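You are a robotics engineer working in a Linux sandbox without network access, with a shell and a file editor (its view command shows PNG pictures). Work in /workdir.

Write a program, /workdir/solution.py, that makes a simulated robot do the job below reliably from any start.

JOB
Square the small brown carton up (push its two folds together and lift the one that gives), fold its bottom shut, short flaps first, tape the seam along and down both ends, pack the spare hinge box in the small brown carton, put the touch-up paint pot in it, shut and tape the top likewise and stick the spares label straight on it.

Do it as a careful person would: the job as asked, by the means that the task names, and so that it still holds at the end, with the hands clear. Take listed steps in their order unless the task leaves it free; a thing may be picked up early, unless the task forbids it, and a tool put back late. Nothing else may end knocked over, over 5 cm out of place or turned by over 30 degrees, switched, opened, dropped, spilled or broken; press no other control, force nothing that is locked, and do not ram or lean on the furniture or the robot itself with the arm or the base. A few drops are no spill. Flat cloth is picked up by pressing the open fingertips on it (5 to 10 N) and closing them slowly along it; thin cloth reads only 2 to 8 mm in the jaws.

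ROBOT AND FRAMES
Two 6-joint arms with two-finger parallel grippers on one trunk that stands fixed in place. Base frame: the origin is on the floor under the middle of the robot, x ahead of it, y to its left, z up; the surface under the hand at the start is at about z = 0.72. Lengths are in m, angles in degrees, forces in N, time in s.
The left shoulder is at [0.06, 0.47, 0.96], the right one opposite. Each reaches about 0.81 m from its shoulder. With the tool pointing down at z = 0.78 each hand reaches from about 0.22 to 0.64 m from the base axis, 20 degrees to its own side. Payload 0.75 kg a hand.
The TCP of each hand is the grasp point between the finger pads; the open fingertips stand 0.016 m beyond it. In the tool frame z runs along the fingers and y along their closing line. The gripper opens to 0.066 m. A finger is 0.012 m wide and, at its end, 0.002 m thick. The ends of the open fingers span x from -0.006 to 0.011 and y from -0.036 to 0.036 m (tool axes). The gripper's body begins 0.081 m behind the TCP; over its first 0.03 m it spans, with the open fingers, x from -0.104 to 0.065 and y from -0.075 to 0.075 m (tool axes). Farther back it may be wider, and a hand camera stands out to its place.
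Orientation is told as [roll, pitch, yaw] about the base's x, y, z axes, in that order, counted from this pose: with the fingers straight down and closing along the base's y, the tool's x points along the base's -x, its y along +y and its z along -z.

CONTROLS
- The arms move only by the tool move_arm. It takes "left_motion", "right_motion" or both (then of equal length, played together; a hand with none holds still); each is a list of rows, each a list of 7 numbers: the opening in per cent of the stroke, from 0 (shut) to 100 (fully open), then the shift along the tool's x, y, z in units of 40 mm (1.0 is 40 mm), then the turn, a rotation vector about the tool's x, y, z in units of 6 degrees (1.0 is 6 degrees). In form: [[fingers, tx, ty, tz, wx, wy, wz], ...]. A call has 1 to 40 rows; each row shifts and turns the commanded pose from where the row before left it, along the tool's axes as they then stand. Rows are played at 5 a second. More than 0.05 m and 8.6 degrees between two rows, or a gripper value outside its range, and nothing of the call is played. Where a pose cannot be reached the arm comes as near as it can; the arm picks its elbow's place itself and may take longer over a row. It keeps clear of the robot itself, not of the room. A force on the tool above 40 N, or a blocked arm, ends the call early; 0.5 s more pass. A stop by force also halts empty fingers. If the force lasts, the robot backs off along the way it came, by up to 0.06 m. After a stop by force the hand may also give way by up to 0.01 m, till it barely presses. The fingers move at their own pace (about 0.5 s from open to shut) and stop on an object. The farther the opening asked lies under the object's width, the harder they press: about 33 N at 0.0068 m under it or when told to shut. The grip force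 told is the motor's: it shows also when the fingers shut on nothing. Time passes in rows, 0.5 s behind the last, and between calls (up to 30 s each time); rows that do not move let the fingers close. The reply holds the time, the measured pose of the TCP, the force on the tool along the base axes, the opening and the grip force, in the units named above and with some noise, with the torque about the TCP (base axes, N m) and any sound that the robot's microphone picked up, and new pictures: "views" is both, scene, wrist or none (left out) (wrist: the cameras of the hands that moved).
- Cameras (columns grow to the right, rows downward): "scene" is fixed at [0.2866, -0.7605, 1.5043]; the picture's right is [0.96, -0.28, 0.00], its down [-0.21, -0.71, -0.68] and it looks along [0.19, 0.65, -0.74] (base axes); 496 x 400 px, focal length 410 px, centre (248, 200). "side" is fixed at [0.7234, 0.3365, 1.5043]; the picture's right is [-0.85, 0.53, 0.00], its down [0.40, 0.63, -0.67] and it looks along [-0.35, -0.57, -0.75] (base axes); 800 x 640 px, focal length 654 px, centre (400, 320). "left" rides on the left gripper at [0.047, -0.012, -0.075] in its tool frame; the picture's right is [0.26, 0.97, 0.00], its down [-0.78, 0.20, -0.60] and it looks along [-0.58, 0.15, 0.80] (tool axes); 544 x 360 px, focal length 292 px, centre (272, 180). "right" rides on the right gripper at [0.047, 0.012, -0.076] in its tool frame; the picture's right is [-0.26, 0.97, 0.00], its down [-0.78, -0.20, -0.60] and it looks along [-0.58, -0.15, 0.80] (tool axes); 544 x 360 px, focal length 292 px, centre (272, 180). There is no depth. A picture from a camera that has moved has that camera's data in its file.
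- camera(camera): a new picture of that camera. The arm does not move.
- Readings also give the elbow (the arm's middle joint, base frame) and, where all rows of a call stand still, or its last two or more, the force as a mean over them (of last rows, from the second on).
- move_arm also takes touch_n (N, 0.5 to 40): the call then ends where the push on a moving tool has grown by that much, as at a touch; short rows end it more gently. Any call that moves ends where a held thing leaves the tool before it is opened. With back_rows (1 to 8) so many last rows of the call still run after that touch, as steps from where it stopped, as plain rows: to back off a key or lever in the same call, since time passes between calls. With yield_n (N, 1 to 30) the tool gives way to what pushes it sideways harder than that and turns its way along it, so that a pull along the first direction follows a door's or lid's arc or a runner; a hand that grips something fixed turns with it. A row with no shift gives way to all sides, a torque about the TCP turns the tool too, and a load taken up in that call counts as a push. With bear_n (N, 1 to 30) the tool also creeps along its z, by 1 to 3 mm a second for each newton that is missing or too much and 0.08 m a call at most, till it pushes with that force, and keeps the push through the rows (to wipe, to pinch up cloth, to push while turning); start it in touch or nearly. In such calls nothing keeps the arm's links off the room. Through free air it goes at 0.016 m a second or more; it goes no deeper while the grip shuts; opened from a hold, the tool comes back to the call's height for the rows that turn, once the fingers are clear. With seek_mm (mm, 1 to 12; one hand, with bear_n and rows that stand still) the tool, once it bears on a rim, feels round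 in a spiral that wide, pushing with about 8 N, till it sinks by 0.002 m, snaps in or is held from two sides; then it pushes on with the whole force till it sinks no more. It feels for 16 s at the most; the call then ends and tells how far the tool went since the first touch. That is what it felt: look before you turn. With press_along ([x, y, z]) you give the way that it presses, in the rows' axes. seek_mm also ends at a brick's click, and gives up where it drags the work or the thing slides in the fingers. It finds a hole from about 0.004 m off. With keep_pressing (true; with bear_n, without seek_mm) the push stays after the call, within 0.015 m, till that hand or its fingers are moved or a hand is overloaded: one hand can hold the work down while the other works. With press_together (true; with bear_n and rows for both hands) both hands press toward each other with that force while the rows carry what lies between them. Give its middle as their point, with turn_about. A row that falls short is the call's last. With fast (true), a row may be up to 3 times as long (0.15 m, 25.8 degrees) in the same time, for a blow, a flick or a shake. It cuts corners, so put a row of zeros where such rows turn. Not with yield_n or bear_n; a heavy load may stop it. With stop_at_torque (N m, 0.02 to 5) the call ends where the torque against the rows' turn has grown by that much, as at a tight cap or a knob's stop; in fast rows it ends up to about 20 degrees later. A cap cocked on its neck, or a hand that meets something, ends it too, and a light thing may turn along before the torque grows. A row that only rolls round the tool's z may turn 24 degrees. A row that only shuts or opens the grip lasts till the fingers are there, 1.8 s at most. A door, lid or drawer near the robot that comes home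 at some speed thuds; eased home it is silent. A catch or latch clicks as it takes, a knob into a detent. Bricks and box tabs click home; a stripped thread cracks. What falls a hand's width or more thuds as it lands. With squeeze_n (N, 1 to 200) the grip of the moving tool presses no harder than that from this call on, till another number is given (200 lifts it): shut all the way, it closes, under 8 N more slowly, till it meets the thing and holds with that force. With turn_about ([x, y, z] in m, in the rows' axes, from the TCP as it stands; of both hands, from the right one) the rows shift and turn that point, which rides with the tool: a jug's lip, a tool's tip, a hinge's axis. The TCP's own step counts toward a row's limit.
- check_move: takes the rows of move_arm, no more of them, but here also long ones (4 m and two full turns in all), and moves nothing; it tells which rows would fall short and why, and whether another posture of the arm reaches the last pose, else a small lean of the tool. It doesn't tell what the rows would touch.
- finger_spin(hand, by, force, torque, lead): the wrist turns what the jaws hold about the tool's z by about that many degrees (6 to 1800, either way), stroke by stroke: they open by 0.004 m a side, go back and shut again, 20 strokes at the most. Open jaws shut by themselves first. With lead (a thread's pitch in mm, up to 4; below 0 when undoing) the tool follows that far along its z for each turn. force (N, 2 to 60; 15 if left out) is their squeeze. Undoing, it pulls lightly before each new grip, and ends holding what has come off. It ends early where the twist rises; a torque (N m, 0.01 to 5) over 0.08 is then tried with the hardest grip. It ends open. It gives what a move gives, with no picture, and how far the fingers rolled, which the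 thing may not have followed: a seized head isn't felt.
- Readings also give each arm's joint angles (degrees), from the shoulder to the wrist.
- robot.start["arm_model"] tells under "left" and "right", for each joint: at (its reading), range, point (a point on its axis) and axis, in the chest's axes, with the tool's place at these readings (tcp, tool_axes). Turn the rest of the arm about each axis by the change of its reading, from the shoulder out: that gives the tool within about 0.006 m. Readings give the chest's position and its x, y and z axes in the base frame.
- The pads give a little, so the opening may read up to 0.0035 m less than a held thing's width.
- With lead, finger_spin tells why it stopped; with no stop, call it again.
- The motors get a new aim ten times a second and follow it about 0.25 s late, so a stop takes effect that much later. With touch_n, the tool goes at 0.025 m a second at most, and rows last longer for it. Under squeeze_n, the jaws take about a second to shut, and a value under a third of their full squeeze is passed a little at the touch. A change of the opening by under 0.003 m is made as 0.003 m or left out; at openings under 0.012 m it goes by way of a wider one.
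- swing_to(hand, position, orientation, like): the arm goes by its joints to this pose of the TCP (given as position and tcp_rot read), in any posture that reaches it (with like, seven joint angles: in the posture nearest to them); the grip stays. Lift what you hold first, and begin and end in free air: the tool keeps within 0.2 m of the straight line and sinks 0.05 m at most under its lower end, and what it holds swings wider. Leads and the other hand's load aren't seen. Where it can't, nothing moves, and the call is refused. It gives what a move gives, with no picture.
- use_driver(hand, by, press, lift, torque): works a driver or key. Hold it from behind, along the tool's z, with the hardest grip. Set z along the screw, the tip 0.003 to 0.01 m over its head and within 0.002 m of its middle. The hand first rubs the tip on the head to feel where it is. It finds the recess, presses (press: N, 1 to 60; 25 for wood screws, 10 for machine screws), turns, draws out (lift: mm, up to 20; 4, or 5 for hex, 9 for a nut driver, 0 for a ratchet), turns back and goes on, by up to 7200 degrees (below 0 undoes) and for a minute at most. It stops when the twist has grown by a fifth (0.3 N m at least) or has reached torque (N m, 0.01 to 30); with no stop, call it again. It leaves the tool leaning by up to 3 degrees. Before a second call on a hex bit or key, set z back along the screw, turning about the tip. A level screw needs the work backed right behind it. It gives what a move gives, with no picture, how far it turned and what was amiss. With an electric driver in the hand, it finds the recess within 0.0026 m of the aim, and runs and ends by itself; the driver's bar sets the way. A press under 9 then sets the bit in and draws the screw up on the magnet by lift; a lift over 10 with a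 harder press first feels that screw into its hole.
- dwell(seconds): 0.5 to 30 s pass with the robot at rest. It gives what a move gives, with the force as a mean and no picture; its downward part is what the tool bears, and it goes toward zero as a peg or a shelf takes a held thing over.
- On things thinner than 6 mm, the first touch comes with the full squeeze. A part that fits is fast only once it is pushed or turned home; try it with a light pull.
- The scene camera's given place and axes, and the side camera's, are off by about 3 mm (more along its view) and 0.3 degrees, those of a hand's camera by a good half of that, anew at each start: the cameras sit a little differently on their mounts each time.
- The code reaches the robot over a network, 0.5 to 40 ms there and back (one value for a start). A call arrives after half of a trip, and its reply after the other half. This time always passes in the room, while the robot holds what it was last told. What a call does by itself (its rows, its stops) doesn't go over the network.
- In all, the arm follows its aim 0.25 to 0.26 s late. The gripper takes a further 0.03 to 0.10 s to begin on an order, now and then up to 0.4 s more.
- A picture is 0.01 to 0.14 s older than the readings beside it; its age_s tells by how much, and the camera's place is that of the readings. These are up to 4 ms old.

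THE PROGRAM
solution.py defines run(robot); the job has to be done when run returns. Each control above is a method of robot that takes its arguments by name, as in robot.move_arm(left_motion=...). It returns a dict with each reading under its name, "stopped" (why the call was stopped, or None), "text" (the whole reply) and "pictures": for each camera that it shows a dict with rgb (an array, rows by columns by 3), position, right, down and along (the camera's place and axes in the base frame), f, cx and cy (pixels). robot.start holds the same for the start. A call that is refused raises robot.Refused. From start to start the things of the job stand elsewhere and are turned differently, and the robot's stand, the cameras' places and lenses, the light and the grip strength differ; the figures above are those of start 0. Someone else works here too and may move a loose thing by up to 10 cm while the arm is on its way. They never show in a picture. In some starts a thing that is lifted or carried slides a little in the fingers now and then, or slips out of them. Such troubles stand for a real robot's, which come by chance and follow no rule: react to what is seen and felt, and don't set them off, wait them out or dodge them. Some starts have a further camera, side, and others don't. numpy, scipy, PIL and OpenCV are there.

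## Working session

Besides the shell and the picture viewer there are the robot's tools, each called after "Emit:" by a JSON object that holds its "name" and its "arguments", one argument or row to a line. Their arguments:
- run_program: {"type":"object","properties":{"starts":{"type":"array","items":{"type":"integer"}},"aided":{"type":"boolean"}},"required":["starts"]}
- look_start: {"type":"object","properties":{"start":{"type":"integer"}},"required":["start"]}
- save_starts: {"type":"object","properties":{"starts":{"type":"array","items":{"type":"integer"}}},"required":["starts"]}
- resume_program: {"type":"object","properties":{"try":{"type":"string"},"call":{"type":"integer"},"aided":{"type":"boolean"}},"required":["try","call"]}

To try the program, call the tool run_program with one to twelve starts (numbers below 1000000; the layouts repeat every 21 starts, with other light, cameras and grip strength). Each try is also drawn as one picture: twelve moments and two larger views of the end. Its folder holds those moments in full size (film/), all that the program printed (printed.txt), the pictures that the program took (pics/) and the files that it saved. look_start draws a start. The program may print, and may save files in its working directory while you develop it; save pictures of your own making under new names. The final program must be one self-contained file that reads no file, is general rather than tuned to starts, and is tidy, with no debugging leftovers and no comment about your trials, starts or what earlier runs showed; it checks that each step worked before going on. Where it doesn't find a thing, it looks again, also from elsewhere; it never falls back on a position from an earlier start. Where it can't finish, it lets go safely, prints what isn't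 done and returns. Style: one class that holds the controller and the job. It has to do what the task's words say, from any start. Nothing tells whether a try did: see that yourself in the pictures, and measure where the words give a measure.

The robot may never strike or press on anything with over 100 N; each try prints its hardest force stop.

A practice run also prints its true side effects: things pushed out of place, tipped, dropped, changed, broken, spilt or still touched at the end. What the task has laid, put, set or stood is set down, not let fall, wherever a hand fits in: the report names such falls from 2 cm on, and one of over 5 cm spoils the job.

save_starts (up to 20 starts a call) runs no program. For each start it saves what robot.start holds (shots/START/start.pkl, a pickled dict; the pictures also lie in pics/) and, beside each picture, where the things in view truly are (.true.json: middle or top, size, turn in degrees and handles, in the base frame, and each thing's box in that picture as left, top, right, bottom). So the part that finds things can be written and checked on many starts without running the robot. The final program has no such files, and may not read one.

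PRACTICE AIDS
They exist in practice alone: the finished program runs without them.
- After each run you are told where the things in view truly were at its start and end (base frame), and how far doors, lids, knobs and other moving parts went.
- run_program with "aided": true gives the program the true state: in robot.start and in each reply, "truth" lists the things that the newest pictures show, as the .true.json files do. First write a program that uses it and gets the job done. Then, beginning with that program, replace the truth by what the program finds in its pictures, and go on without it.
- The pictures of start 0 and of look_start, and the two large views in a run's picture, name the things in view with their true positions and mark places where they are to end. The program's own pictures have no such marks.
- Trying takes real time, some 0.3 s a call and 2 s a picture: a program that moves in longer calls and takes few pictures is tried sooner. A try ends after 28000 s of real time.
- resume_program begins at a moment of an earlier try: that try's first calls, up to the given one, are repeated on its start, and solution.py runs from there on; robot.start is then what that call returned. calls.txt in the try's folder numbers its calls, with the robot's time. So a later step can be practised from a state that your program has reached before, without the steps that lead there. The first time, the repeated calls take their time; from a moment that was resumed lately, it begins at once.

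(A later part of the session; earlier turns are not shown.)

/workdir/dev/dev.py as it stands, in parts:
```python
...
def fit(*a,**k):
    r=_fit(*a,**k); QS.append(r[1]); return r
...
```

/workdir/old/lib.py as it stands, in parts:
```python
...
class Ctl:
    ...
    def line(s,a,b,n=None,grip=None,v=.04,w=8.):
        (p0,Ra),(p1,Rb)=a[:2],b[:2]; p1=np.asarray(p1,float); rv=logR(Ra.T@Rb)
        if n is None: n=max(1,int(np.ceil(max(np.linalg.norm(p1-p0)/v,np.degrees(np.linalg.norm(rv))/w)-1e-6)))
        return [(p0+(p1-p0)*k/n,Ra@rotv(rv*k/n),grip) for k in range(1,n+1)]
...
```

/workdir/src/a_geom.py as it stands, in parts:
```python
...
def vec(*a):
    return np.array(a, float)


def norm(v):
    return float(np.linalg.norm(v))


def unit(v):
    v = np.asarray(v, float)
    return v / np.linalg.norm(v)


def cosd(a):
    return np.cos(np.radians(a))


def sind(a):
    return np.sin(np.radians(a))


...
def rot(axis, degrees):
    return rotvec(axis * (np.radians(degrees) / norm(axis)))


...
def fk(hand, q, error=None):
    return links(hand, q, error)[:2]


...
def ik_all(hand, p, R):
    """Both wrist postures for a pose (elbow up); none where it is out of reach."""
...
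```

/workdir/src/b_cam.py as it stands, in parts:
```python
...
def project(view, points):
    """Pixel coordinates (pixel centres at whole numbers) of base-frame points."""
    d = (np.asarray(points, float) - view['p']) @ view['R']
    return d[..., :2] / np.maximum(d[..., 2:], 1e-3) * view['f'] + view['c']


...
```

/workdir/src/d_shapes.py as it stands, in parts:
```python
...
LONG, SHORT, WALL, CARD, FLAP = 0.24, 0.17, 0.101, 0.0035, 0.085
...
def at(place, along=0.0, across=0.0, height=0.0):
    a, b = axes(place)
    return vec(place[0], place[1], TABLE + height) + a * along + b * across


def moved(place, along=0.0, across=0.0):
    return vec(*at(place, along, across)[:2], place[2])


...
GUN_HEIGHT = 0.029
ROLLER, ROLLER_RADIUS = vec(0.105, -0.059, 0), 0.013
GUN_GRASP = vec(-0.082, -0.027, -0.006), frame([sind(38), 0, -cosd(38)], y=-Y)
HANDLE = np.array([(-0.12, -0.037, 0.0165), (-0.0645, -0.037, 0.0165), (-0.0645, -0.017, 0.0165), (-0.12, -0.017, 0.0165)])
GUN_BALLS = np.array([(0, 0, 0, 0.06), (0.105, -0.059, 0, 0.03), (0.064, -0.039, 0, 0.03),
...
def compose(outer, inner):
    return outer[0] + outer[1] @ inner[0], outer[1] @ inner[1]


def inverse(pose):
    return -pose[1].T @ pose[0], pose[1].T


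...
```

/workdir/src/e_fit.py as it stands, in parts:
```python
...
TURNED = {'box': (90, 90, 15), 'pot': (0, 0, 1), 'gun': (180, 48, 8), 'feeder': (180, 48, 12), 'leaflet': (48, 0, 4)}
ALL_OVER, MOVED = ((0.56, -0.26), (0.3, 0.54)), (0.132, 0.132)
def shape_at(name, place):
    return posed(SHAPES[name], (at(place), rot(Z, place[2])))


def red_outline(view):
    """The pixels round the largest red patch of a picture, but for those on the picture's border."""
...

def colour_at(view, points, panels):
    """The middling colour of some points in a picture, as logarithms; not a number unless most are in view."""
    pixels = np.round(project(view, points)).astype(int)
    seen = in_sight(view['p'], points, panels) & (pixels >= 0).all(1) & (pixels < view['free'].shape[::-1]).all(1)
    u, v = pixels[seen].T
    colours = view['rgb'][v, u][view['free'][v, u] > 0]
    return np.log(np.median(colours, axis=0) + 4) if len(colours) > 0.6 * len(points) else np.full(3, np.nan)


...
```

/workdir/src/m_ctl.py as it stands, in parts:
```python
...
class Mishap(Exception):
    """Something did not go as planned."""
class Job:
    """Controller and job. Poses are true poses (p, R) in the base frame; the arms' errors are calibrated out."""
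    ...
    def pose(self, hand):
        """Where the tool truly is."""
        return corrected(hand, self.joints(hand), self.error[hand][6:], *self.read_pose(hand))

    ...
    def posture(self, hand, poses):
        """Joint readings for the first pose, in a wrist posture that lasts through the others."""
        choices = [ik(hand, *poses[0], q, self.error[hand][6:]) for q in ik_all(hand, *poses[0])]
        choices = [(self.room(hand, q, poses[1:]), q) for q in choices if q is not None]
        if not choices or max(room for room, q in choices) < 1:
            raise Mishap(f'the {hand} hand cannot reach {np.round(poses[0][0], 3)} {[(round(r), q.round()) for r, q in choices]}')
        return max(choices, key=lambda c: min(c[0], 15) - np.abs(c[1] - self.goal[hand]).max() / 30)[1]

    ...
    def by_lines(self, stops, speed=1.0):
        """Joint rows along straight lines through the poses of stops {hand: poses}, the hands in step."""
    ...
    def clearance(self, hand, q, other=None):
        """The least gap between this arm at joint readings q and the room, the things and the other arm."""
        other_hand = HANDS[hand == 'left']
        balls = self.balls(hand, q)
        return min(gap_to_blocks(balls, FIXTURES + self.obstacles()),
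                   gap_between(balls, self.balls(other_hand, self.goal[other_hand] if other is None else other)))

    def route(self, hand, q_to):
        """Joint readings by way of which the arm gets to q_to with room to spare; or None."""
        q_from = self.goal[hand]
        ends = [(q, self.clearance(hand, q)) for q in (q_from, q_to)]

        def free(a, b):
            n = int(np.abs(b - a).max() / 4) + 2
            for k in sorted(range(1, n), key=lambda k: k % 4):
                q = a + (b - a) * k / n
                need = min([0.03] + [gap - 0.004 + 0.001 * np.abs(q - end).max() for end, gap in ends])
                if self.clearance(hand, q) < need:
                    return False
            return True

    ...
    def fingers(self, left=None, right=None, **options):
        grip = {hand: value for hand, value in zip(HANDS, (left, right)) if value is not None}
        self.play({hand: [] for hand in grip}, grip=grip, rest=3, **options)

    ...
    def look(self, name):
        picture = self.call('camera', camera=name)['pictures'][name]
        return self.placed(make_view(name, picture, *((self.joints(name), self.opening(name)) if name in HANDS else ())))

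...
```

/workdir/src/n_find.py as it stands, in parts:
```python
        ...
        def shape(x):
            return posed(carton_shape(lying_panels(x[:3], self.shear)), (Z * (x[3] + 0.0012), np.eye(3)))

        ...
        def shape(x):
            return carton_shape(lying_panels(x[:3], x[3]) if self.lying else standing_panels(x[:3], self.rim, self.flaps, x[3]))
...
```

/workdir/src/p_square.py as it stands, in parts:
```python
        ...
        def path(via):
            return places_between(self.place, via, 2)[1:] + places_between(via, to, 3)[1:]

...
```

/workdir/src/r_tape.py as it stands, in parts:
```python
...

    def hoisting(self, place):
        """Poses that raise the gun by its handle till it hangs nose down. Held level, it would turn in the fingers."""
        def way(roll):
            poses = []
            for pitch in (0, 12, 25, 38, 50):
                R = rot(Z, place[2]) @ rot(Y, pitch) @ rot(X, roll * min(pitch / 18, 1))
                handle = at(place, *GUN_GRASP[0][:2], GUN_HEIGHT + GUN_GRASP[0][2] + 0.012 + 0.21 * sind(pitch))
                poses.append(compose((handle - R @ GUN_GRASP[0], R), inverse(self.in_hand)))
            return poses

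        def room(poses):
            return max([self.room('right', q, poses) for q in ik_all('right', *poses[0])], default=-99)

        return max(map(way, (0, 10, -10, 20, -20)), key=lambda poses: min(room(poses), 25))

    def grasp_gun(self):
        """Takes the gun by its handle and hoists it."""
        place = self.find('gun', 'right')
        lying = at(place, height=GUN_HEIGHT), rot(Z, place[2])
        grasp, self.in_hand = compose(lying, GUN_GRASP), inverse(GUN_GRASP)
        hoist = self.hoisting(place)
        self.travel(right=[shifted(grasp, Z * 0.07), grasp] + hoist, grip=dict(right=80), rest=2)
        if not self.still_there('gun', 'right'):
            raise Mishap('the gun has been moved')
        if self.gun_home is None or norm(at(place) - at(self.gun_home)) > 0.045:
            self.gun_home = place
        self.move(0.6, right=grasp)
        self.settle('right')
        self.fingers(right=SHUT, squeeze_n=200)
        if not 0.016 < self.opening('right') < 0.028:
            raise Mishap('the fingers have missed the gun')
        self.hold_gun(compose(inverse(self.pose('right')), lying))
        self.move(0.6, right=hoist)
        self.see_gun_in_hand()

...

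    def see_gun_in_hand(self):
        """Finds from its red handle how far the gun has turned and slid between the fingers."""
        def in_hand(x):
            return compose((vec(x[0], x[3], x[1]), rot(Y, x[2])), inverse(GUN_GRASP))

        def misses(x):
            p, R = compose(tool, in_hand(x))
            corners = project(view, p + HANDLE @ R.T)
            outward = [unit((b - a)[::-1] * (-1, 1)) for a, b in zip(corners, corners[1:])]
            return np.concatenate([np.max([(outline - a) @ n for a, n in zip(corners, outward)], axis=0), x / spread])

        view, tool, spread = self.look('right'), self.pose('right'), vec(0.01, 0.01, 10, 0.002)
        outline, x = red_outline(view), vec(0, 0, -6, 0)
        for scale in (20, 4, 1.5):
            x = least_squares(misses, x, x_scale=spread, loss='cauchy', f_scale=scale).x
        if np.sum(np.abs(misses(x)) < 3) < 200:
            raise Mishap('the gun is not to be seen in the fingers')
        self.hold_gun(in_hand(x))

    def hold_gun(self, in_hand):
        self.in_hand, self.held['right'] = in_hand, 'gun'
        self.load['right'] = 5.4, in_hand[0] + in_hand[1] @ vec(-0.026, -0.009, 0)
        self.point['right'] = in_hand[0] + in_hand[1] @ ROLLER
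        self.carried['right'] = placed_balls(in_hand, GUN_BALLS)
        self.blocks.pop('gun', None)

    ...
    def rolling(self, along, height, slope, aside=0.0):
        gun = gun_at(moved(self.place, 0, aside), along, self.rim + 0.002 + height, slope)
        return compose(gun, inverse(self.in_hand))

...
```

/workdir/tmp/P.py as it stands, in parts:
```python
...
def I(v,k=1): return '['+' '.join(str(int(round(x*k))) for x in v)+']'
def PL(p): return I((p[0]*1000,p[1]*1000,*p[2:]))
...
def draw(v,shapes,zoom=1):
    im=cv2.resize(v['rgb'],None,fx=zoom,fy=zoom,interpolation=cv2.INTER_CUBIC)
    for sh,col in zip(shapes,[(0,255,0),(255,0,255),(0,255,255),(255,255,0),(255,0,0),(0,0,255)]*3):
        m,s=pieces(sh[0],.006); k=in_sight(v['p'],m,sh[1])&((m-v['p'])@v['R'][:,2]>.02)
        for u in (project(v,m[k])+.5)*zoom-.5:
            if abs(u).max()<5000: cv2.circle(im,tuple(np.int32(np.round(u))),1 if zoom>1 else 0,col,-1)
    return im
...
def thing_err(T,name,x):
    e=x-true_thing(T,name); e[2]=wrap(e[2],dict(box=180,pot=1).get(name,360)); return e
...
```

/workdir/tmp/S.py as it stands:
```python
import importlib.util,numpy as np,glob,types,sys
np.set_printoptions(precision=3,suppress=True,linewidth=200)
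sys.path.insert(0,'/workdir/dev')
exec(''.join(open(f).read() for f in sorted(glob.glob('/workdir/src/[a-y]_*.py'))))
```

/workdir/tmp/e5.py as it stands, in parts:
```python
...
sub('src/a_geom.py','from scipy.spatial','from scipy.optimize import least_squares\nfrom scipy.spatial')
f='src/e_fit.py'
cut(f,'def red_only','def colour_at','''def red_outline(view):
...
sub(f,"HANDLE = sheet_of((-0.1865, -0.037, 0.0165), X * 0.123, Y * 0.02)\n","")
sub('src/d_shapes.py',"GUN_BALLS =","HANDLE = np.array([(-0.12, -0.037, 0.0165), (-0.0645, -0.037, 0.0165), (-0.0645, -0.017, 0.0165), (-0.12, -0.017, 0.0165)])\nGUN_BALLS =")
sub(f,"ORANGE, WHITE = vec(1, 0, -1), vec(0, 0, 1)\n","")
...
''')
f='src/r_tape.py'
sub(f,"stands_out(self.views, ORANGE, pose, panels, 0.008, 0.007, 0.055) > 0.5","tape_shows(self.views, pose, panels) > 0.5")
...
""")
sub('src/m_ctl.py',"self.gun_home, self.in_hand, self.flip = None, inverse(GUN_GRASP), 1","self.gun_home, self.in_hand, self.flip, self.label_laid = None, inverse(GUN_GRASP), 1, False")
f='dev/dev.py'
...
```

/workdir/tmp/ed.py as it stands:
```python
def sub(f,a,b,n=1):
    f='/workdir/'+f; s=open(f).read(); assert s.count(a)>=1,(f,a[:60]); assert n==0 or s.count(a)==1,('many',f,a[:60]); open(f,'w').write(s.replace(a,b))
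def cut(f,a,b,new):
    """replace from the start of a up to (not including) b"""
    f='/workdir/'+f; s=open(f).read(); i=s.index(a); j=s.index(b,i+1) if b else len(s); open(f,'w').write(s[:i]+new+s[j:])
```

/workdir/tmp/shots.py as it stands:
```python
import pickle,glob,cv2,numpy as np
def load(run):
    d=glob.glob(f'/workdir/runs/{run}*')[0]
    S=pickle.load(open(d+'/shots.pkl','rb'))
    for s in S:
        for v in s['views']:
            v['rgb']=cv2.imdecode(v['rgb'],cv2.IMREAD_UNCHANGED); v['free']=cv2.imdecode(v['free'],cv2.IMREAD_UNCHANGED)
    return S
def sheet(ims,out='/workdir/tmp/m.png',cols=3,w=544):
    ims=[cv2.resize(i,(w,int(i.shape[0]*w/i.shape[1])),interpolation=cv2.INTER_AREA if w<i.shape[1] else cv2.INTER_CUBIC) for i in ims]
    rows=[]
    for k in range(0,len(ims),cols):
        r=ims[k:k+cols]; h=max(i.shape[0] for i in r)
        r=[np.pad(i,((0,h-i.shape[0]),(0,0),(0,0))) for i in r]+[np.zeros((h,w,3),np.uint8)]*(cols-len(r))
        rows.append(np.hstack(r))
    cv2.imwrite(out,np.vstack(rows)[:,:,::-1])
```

```bash
cd /workdir && cat > tmp/t18.py <<'E'
exec(open('/workdir/tmp/P.py').read())
ims=[]
for run in ('075_start0','075_start1','075_start5'):
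    S=[s for s in load(run) if s['kind'] in('gun held','gun closed')]
    print(run,[(s['kind'][4:],s['n'],round(np.degrees(np.arcsin(s['in_hand'][1][2,0])),1)) for s in S])
    for s in S[:3]:
        v=s['views'][0]; im=v['rgb'].copy()
        tool=fk('right',v['q'],s['state']['error']['right'][6:]); p,R=compose(tool,s['in_hand'])
        for u in project(v,p+HANDLE@R.T): cv2.circle(im,tuple(np.int32(u)),2,(0,255,0),-1)
        ims.append(im)
sheet(ims,cols=3,w=544)
E
python3 tmp/t18.py
```

```text
075_start0 [('closed', 203, np.float64(37.8)), ('closed', 262, np.float64(38.0)), ('held', 266, np.float64(49.7)), ('held', 273, np.float64(46.4))]
075_start1 [('closed', 199, np.float64(38.2)), ('held', 203, np.float64(42.7)), ('held', 209, np.float64(42.0)), ('closed', 461, np.float64(38.0)), ('held', 465, np.float64(40.8)), ('held', 471, np.float64(40.0))]
075_start5 [('closed', 190, np.float64(37.5)), ('held', 194, np.float64(39.6)), ('held', 200, np.float64(38.5)), ('closed', 259, np.float64(37.8)), ('held', 263, np.float64(45.1)), ('held', 269, np.float64(45.6)), ('closed', 502, np.float64(38.3)), ('held', 506, np.float64(40.5)), ('held', 512, np.float64(39.7)), ('closed', 586, np.float64(37.5)), ('held', 590, np.float64(45.4)), ('held', 596, np.float64(45.6))]
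```

View /workdir/tmp/m.png

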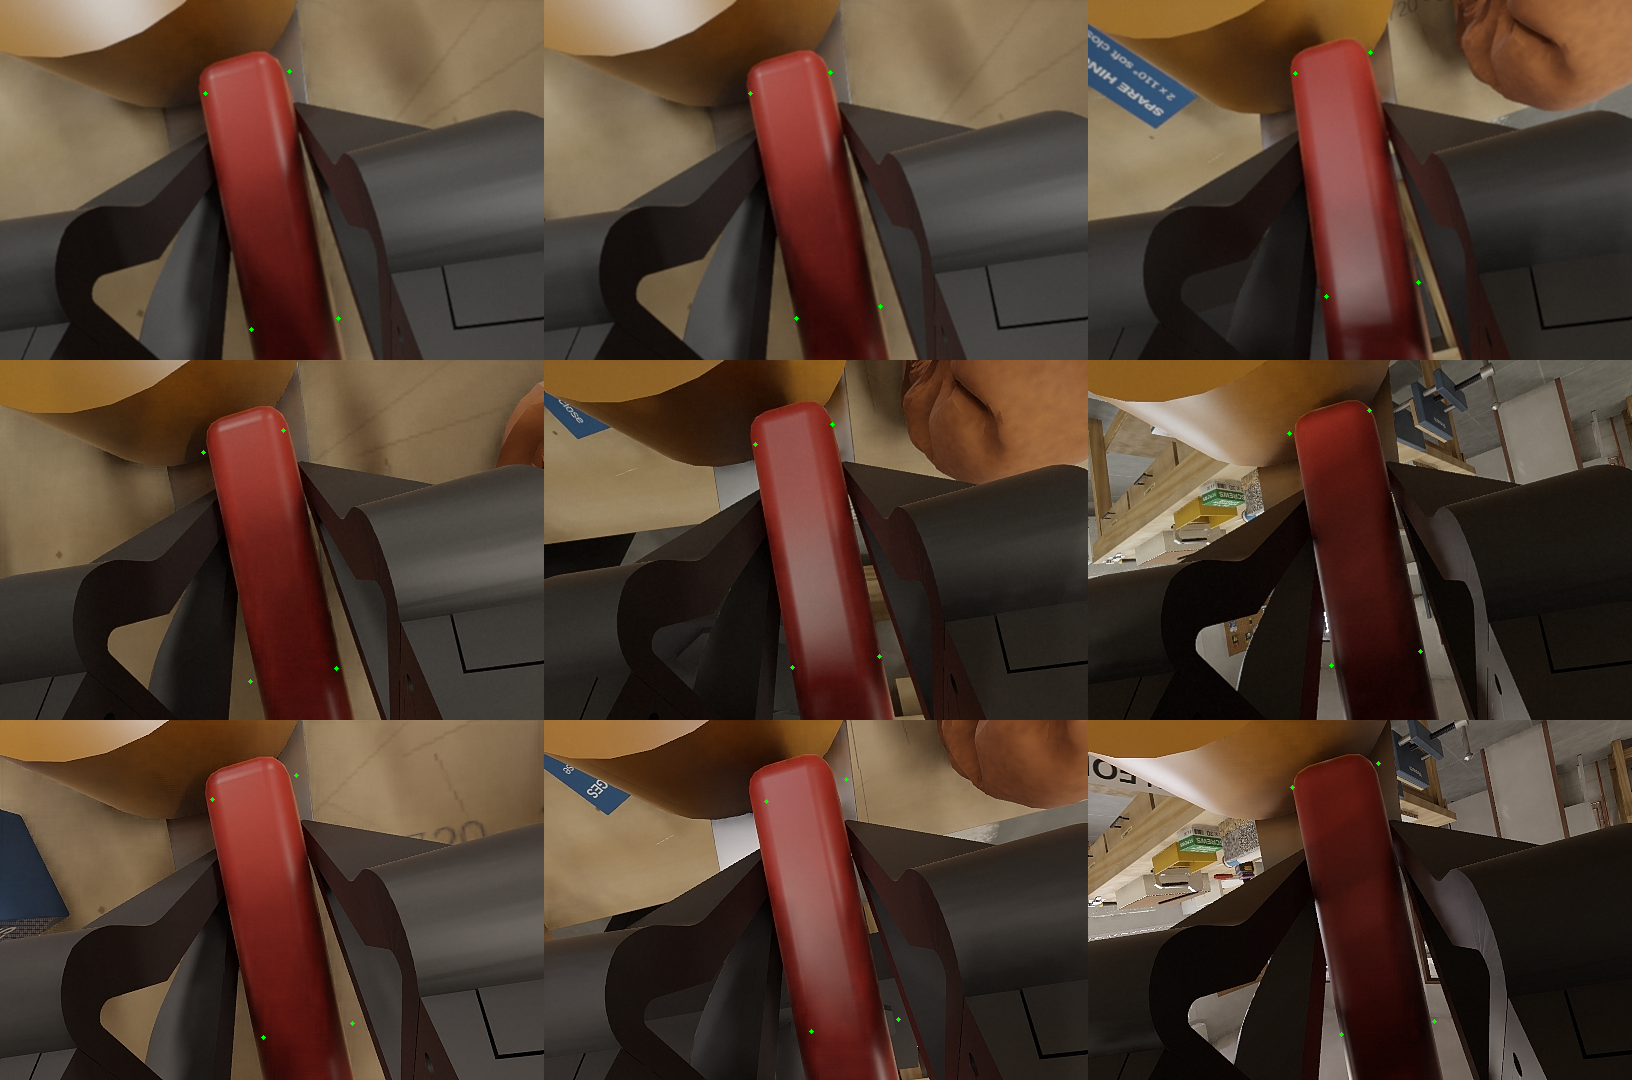

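```bash
cd /workdir && cat > tmp/t19.py <<'E'
exec(open('/workdir/tmp/P.py').read())
import os
D=[]
if os.path.exists('/workdir/tmp/gunshots.pkl'): D=pickle.load(open('/workdir/tmp/gunshots.pkl','rb'))
have={d[0] for d in D}
for run in [os.path.basename(d) for d in sorted(glob.glob('/workdir/runs/0[7-9]*')) if os.path.basename(d)>='073' and os.path.exists(d+'/shots.pkl')]:
    if run in have: continue
    for s in load(run):
        if s['kind'] in('gun held','gun closed') and s.get('in_hand') is not None:
            v=s['views'][0]; h=s['in_hand']
            if run<'074': h=compose(h,(vec(.036,.009,0),np.eye(3)))
            tool=fk('right',v['q'],s['state']['error']['right'][6:])
            kind='c' if s['kind']=='gun closed' else 'T' if (tool[1]@h[1])[2,0]<-.95 else 'h'
            D.append((run,kind,v,tool,h))
pickle.dump(D,open('/workdir/tmp/gunshots.pkl','wb')); print(len(D),''.join(d[1] for d in D))
E
python3 tmp/t19.py
cat > tmp/t20.py <<'E'
exec(open('/workdir/tmp/P.py').read())
D=pickle.load(open('/workdir/tmp/gunshots.pkl','rb'))
front,top,half,RR=[float(a) for a in sys.argv[1:5]]
HANDLE=np.array([(-0.125,-.027-half,top),(front,-.027-half,top),(front,-.027+half,top),(-.125,-.027+half,top)])
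def snapped(view,points,normals,reach=4):
    offsets=np.arange(-reach,reach+.1,.25); rgb=cv2.GaussianBlur(view['rgb'].astype(np.float32),(0,0),.8)
    along=normals[:,::-1]*(-1,1)
    prof=0
    for t in (-3,-1.5,0,1.5,3):
        uv=np.float32(points[:,None]+along[:,None]*t+normals[:,None]*offsets[:,None])
        prof=prof+cv2.remap(rgb,uv[...,0],uv[...,1],cv2.INTER_CUBIC)
    step=np.linalg.norm(prof[:,4:]-prof[:,:-4],axis=2); k=step.argmax(1)
    ok=(k>0)&(k<step.shape[1]-1)
    return (points+normals*offsets[k+2][:,None])[ok]
def est(view,tool):
    def in_hand(x): return compose((vec(x[0], x[3], x[1]), rot(Y, x[2])), inverse(GUN_GRASP))
    def lines(x):
        p,R=compose(tool,in_hand(x)); c=project(view,p+HANDLE@R.T)
        return c[:3],np.array([unit((b - a)[::-1] * (-1, 1)) for a, b in zip(c, c[1:])])
    def off(x):
        c,n=lines(x); return np.einsum('pki,ki->pk',outline[:,None]-c,n)
    def misses(x): return np.concatenate([off(x).max(1),x/spread])
    spread=vec(.01,.01,10,.002); outline,x=red_outline(view),vec(0,0,-6,0)
    for scale in (20,4,1.5): x=least_squares(misses,x,x_scale=spread,loss='cauchy',f_scale=scale).x
    x0=x
    for reach in (RR,3):
        o=off(x); n=lines(x)[1][o.argmax(1)]; keep=np.sort(o,1)[:,1]<-12
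        outline=snapped(view,(outline-n*o.max(1)[:,None])[keep],n[keep],reach)
        for scale in (2,.7): x=least_squares(misses,x,x_scale=spread,loss='cauchy',f_scale=scale).x
    return in_hand(x0),in_hand(x),np.sum(np.abs(misses(x))<1.5)
g=lambda h:np.degrees(np.arcsin(h[1][2,0])); R={}
for run,kind,v,tool,h in D:
    a,b,n=est(v,tool); e=lambda m:np.r_[g(m)-g(h),1000*h[1].T@(m[0]+m[1]@ROLLER-h[0]-h[1]@ROLLER)]
    R.setdefault(kind,[]).append(np.r_[e(a),e(b),n])
    if len(sys.argv)>5: print(run,kind,round(g(h)),e(a).round(1),e(b).round(1),n)
for k,r in R.items(): print(k,len(r),np.mean(r,0).round(1),np.std(r,0).round(1))
E
python3 tmp/t20.py -.0585 .0165 .01 6 v
```

```text
34 hThThThThThTcchTchTchTchTchTchTchT
073_start0 h 48 [ 0.6 -4.5  0.7  0.7] [-0.2 -4.4  0.7  4. ] 578
073_start0 T 47 [-0.5 -5.6  0.9 -0.8] [ 0.1 -7.8  0.2  0.5] 564
073_start0 h 49 [ 1.  -4.8  0.8 -0.9] [ 0.8 -4.6  0.8  0.3] 557
073_start0 T 49 [ 0.2 -3.6  1.4 -4.1] [ 0.9 -6.7  0.6 -2.4] 583
073_start11 h 42 [-1.   3.   1.8  8.6] [-0.1  2.6  1.2  7.4] 575
073_start11 T 41 [-5.5  0.7  1.7  9.4] [ 0.7 -1.7  0.6 -4.9] 458
073_start11 h 45 [0.6 2.3 5.6 3.8] [1.  2.6 5.6 3. ] 531
073_start11 T 44 [-0.3  1.3  3.3 -8.5] [ 1.5 -2.2  2.1 -8.8] 586
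073_start7 h 50 [-0.5 -3.1 -4.  -0.7] [-0.4 -3.7 -4.6  0.4] 566
073_start7 T 51 [-2.2 -0.5 -1.1  8.7] [-0.1 -2.3 -1.6  5.3] 520
073_start7 h 51 [ 0.2 -2.3 -3.6 -3.6] [-0.3 -3.1 -4.2 -0.2] 548
073_start7 T 52 [-1.  -0.  -2.   4.2] [-0.3 -3.2 -2.8  6.2] 605
075_start0 c 38 [-3.4  2.1  3.6  7.9] [-1.1  1.2  3.   3. ] 535
075_start0 c 38 [-5.   1.8  0.5 13.8] [-1.9  1.  -0.2  6.5] 504
075_start0 h 50 [-0.7 -1.8 -0.1  3.7] [-0.8 -3.4 -1.1  7.3] 543
075_start0 T 46 [-2.8  0.4  2.5  5. ] [ 0.6 -2.4  1.7 -1.8] 287
075_start1 c 38 [-7.8 -2.6 -1.6 25.2] [-2.6 -2.5 -2.3  9.6] 610
075_start1 h 43 [-1.4  0.7  1.4  6.5] [-0.8 -0.1  0.9  6.5] 883
075_start1 T 42 [-4.8  0.4 -0.5  9.7] [ 0.1 -2.2 -1.6  0.2] 483
075_start1 c 38 [-2.9 -0.3 -0.8  7.4] [-1.7 -1.7 -1.4  6. ] 590
075_start1 h 41 [-1.   0.8 -2.5  4.3] [-0.6 -0.2 -3.1  5.3] 886
075_start1 T 40 [-4.1 -0.4 -1.6  8.1] [-0.1 -2.7 -2.6  1.4] 460
075_start5 c 38 [-2.7  1.   0.3  6.5] [-0.2  0.2 -0.4  0.9] 620
075_start5 h 40 [-2.1  1.1  2.5  9.2] [-1.1  0.8  2.1  7.2] 611
075_start5 T 39 [-6.1  0.6  1.1 12.7] [-1.  -1.1  0.2  1.4] 461
075_start5 c 38 [-6.6  0.2 -3.1 20. ] [-3.6 -0.1 -3.9 12.7] 574
075_start5 h 45 [-0.2 -0.3  0.3  3.3] [ 0.3 -0.   0.1  1.8] 641
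075_start5 T 46 [-5.7  1.   2.3 11.7] [-0.7 -0.8  1.5 -0.2] 521
075_start5 c 38 [-10.9  -0.8  -0.5  35.2] [-3.2  1.1 -1.3 11.1] 554
075_start5 h 40 [-2.9  0.1 -0.3 12.5] [-1.5  0.2 -0.6  8.3] 605
075_start5 T 40 [-5.6  1.2 -0.4 10.4] [-1.4 -0.3 -1.2  2.1] 477
075_start5 c 37 [ 0.7  2.2  4.  -6. ] [ 2.   0.7  3.  -6.7] 490
075_start5 h 45 [-0.6 -0.1  0.7  4.9] [-0.3 -0.2  0.4  4.9] 647
075_start5 T 46 [-3.6  0.1  0.7  5. ] [-0.7 -1.8 -0.1 -0.4] 533
h 13 [ -0.6  -0.7   0.3   4.   -0.3  -1.   -0.1   4.3 628.5] [  1.1   2.4   2.5   4.3   0.7   2.4   2.6   2.9 114.4]
T 13 [ -3.2  -0.3   0.6   5.5  -0.   -2.7  -0.2  -0.1 502.9] [ 2.2  1.9  1.6  6.2  0.8  2.1  1.6  3.8 79.6]
c 8 [ -4.8   0.4   0.3  13.7  -1.5  -0.   -0.4   5.4 559.6] [ 3.3  1.5  2.3 12.   1.7  1.3  2.3  5.9 44.6]
```

```bash
cd /workdir && cp -r src old/src_075 && cat > tmp/e1.py <<'E'
exec(open('/workdir/tmp/ed.py').read())
sub('src/d_shapes.py',"HANDLE = np.array([(-0.12, -0.037, 0.0165), (-0.0645, -0.037, 0.0165), (-0.0645, -0.017, 0.0165), (-0.12, -0.017, 0.0165)])",
"HANDLE = np.array([(x, y, 0.0165) for x, y in ((-0.125, -0.037), (-0.06, -0.037), (-0.06, -0.017), (-0.125, -0.017))])")
sub('src/e_fit.py',"def colour_at(",'''def snapped(view, pixels, normals, reach):
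    """Pixels moved along their normals, by up to reach, onto the steepest step in the picture."""
    offsets, rgb = np.arange(-reach, reach + 0.1, 0.25), cv2.GaussianBlur(view['rgb'].astype(np.float32), (0, 0), 0.8)
    lines = [(pixels + normals[:, ::-1] * (-aside, aside))[:, None] + normals[:, None] * offsets[:, None]
             for aside in (-3, -1.5, 0, 1.5, 3)]
    profiles = sum(cv2.remap(rgb, np.float32(line), None, cv2.INTER_CUBIC) for line in lines)
    k = np.linalg.norm(profiles[:, 4:] - profiles[:, :-4], axis=2).argmax(1) + 2
    return (pixels + normals * offsets[k, None])[(k > 2) & (k < len(offsets) - 3)]


def gun_in_hand(view, tool):
    """The gun's pose in the tool's axes, from its red handle between the fingers; or None.
    It may have turned about the closing line, and slid."""
    def in_hand(x):
        return compose((vec(x[0], x[3], x[1]), rot(Y, x[2])), inverse(GUN_GRASP))

    def beyond(x):
        """How far each pixel of the outline lies outside the handle's sides and end, and their normals."""
        p, R = compose(tool, in_hand(x))
        corners = project(view, p + HANDLE @ R.T)
        normals = np.array([unit((b - a)[::-1] * (-1, 1)) for a, b in zip(corners, corners[1:])])
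        return np.einsum('pki,ki->pk', outline[:, None] - corners[:3], normals), normals

    def misses(x):
        return np.concatenate([beyond(x)[0].max(1), x / spread])

    outline, x, spread = red_outline(view), vec(0, 0, -6, 0), vec(0.01, 0.01, 10, 0.002)
    for scales, reach in (((20, 4, 1.5), 6), ((2, 0.7), 3), ((2, 0.7), 0)):
        for scale in scales:
            x = least_squares(misses, x, x_scale=spread, loss='cauchy', f_scale=scale).x
        out, normals = beyond(x)
        if np.sum(np.abs(out.max(1)) < 3) < 150:
            return None
        if reach:
            normals, straight = normals[out.argmax(1)], np.sort(out, axis=1)[:, 1] < -12
            outline = snapped(view, (outline - normals * out.max(1)[:, None])[straight], normals[straight], reach)
    return in_hand(x)


def colour_at(''')
cut('src/r_tape.py',"    def see_gun_in_hand","    def hold_gun",'''    def see_gun_in_hand(self):
        in_hand = gun_in_hand(self.look('right'), self.pose('right'))
        if in_hand is None:
            raise Mishap('the gun is not to be seen in the fingers')
        self.hold_gun(in_hand)

''')
cut('src/r_tape.py',"    def hoisting","    def grasp_gun",'''    def hoisting(self, place):
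        """Poses that raise the gun by its handle till it hangs nose down, and the joint readings for the first.
        Held level, the gun would turn in the fingers. It rolls and veers so that the wrist stays bent."""
        def way(roll, veer):
            poses = []
            for pitch in (0, 12, 25, 38, 50):
                turned = place + vec(0, 0, veer * pitch / 50)
                R = rot(Z, turned[2]) @ rot(Y, pitch) @ rot(X, roll * min(pitch / 18, 1))
                handle = at(turned, *GUN_GRASP[0][:2], GUN_HEIGHT + GUN_GRASP[0][2] + 0.012 + 0.21 * sind(pitch))
                poses.append(compose((handle - R @ GUN_GRASP[0], R), inverse(self.in_hand)))
            room = max([self.room('right', q, poses) for q in ik_all('right', *poses[0])[:1]], default=-99)
            return min(room, 18) - abs(veer) / 15 - abs(roll) / 15, poses

        return max((way(roll, veer) for roll in (0, 10, -10, 20, -20) for veer in (0, 15, 30, -15, -30, -45)),
                   key=lambda choice: choice[0])[1]

''')
sub('src/m_ctl.py',"""                if self.clearance(hand, q) < need:
                    return False""","""                if self.clearance(hand, q) < need or self.twist(hand, q) < least_twist:
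                    return False""")
sub('src/m_ctl.py',"""        ends = [(q, self.clearance(hand, q)) for q in (q_from, q_to)]
""","""        ends = [(q, self.clearance(hand, q)) for q in (q_from, q_to)]
        least_twist = min(self.twist(hand, q_from), self.twist(hand, q_to), 0) - 0.06
""")
sub('src/m_ctl.py',"""    def route(self""",'''    def twist(self, hand, q):
        """The torque of a load about the closing line. Only above zero does the gripper's body stop it from turning."""
        weight, centre = self.load[hand]
        return weight and np.cross(centre, -weight * fk(hand, q)[1][2])[1] * -1

    def route(self''')
E
python3 tmp/e1.py
cat > tmp/t21.py <<'E'
exec(open('/workdir/tmp/P.py').read())
S=pickle.load(open('/workdir/runs/075_start1/states.pkl','rb'))
def J(n):
    j=Job.__new__(Job); j.__dict__.update(pickle.loads(S[n])); return j
def tw(j,stops):
    t=[j.twist('right',a+(b-a)*k) for a,b in zip(stops,stops[1:]) for k in np.linspace(0,1,11)]
    return f'{len(stops)} [{min(t):.2f} {max(t):.2f}]'
for g in ((.43,-.55,9),(.57,-.57,1),(.46,-.59,-10),(.47,-.62,-4),(.46,-.52,-2),(.47,-.54,0),(.40,-.62,-10),(.4,-.5,0),(.46,-.46,-10),(.5,-.5,-20),(.5,-.55,30)):
    j=J(203); j.hold_gun(inverse(GUN_GRASP)); place=moved(vec(*g),.036,.009); t=time.time(); h=j.hoisting(place); t=time.time()-t
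    try:
        q=j.posture('right',h); room=j.room('right',q,h); j.goal['right']=q
        for p in h: j.goal['right']=j.by_lines(dict(right=[p]))['right'][-1]
    except Mishap as e: print(g,'FAIL',e); continue
    top=j.goal['right']; end=LONG/2+CARD
    q2=j.posture('right',[j.rolling(*s) for s in ((end+.04,.03,90),(end+.03,-.04,101),(0,.013,75),(-end-.013,-.05,35))])
    r=j.route('right',q2)
    j.goal['right']=vec(96,9,76,-51,66,31); j.goal['left']=j.goal['left']+vec(-25,-20,0,0,0,0); q3=j.posture('right',h[::-1]); r2=j.route('right',q3)
    print(g,f'{t:.1f}s',I(q),round(room),I(top),f"{j.twist('right',q):.2f}",r and tw(j,r),I(q3),r2 and tw(j,r2))
E
python3 tmp/t21.py
```

```text
(0.43, -0.55, 9) 0.3s [-32 25 144 128 31 18] 21 [-16 12 103 -7 75 145] 0.30 3 [0.03 0.27] [-16 12 103 -7 75 145] 3 [0.03 0.23]
(0.57, -0.57, 1) 0.4s [-20 34 117 120 15 46] 16 [-17 42 54 1 99 157] 0.30 3 [0.03 0.29] [-17 42 54 1 99 157] 4 [-0.01 0.27]
(0.46, -0.59, -10) 0.4s [-26 25 141 158 26 11] 17 [-24 23 87 -1 85 146] 0.30 4 [-0.01 0.28] [-24 23 87 -1 85 146] 3 [0.03 0.23]
(0.47, -0.62, -4) 0.3s [-34 28 134 132 24 25] 18 [-24 22 88 -6 81 150] 0.30 3 [0.03 0.27] [-24 22 88 -6 81 150] 3 [0.03 0.23]
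(0.46, -0.52, -2) 0.4s [-16 25 144 163 28 8] 12 [-15 17 96 3 82 161] 0.30 3 [0.03 0.29] [-15 17 96 3 82 161] 3 [0.03 0.24]
(0.47, -0.54, 0) 0.4s [-21 26 140 151 26 14] 17 [-17 20 92 2 83 158] 0.30 3 [0.03 0.29] [-17 20 92 2 83 158] 3 [0.03 0.24]
(0.4, -0.62, -10) 0.4s [-40 24 148 145 31 10] 21 [-32 13 102 0 80 153] 0.30 4 [-0.01 0.28] [-32 13 102 0 80 153] 3 [0.03 0.24]
(0.4, -0.5, 0) 0.4s [-16 23 156 165 37 3] 10 [-10 5 113 -4 74 160] 0.30 3 [0.03 0.28] [-10 5 113 -4 74 160] 3 [0.03 0.23]
(0.46, -0.46, -10) 0.4s [5 24 146 -159 29 -3] 16 [4 14 101 0 80 -155] 0.30 2 [0.03 0.23] [4 14 101 0 80 -155] 2 [0.03 0.30]
(0.5, -0.5, -20) 0.3s [2 27 136 -143 24 -14] 18 [-2 21 90 1 84 -151] 0.30 3 [0.03 0.24] [-2 21 90 1 84 -151] 2 [0.03 0.29]
(0.5, -0.55, 30) 0.2s [-31 33 119 80 34 51] 33 [-13 23 86 -7 81 142] 0.30 3 [0.03 0.27] [-13 23 86 -7 81 142] 3 [0.02 0.23]
```

```bash
cd /workdir && cat > tmp/e2.py <<'E'
exec(open('/workdir/tmp/ed.py').read())
sub('src/m_ctl.py',"return weight and np.cross(centre, -weight * fk(hand, q)[1][2])[1] * -1","return weight * np.cross(centre, fk(hand, q)[1][2])[1]")
sub('src/r_tape.py',"hangs nose down, and the joint readings for the first.\n        Held level, the gun would turn in the fingers. It rolls and veers so that the wrist stays bent.","hangs nose down: held level, it would turn in the\n        fingers. It rolls and veers so that the wrist stays bent.")
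E
python3 tmp/e2.py
cat > tmp/t22.py <<'E'
exec(open('/workdir/tmp/P.py').read())
rng=np.random.default_rng(0); ims=[]
for run in ('074_start0','074_start1','074_start2','074_start5','075_start0','075_start1','075_start5'):
    if not os.path.exists(f'/workdir/runs/{run}/shots.pkl'): continue
    for s in load(run):
        n=s['kind']
        if n in('box','pot','gun') and len(s['views'])==1:
            g=s['state']['things'][n]; V=s['views']; step=TURNED[n][2]
            f=lambda g:fit(V,lambda p:shape_at(n,p),g,(.008,.008,0),(.004,.004,step/4))
            x,q=f(g); w,qw=fit(V,lambda p:shape_at(n,p),g,(*MOVED,TURNED[n][1]),(.012,.012,step))
            fake=[f(g+vec(d*cosd(a),d*sind(a),0))[1] for d in (.03,.06,.1) for a in (0,90,180,270)]
            print(run,n,PL(thing_err(s['T'],n,g)),'near',round(q,2),PL(x-g),'wide',round(qw,2),PL(w-g),'fake',I(fake,100))
            if n!='gun': ims.append(draw(V[0],[shape_at(n,x)]))
sheet(ims[:8],cols=4,w=400)
E
python3 tmp/t22.py
```

```text
075_start0 gun [3 1 0] near 0.41 [-1 0 0] wide 0.23 [0 -1 0] fake [18 12 16 10 12 3 10 1 9 4 5 2]
075_start0 gun [2 2 0] near 0.4 [0 -1 0] wide 0.33 [0 -1 0] fake [17 11 14 10 11 2 11 2 8 3 5 3]
075_start1 gun [2 1 -1] near 0.41 [2 -1 1] wide 0.35 [2 -1 1] fake [19 7 13 10 17 2 6 1 8 5 6 5]
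075_start1 box [2 0 0] near 0.28 [-1 1 0] wide 0.12 [52 -116 66] fake [11 20 15 10 10 13 12 10 9 1 0 6]
075_start1 box [2 0 0] near 0.29 [-1 1 0] wide 0.12 [53 -116 66] fake [9 20 15 11 10 13 13 10 9 1 0 6]
075_start1 box [2 0 0] near 0.29 [-1 1 0] wide 0.29 [-1 2 0] fake [9 20 15 10 9 13 12 10 8 2 0 6]
075_start1 pot [1 1 0] near 0.35 [1 -2 0] wide 0.29 [0 -2 0] fake [3 4 3 7 4 6 2 6 2 5 2 0]
075_start1 gun [3 2 0] near 0.41 [0 -1 1] wide 0.31 [0 0 1] fake [18 6 13 9 16 2 7 2 8 4 7 5]
075_start5 gun [3 3 0] near 0.4 [0 0 0] wide 0.24 [0 -1 0] fake [19 7 17 10 15 2 10 2 12 9 8 3]
075_start5 gun [3 2 0] near 0.39 [0 -1 1] wide 0.36 [0 0 1] fake [18 6 17 15 16 1 11 2 13 7 7 5]
075_start5 box [4 1 0] near 0.33 [-1 3 -1] wide 0.28 [0 3 -2] fake [18 17 10 13 14 8 13 11 3 0 2 7]
075_start5 pot [3 1 0] near 0.4 [1 -1 0] wide 0.32 [0 0 -1] fake [4 3 4 7 4 7 6 5 2 3 2 0]
075_start5 gun [5 2 0] near 0.39 [-1 0 1] wide 0.29 [0 0 1] fake [19 5 16 16 17 1 9 2 13 5 7 4]
075_start5 gun [4 3 1] near 0.39 [0 -1 0] wide 0.3 [0 0 0] fake [18 7 15 13 17 2 9 2 13 6 8 4]
```

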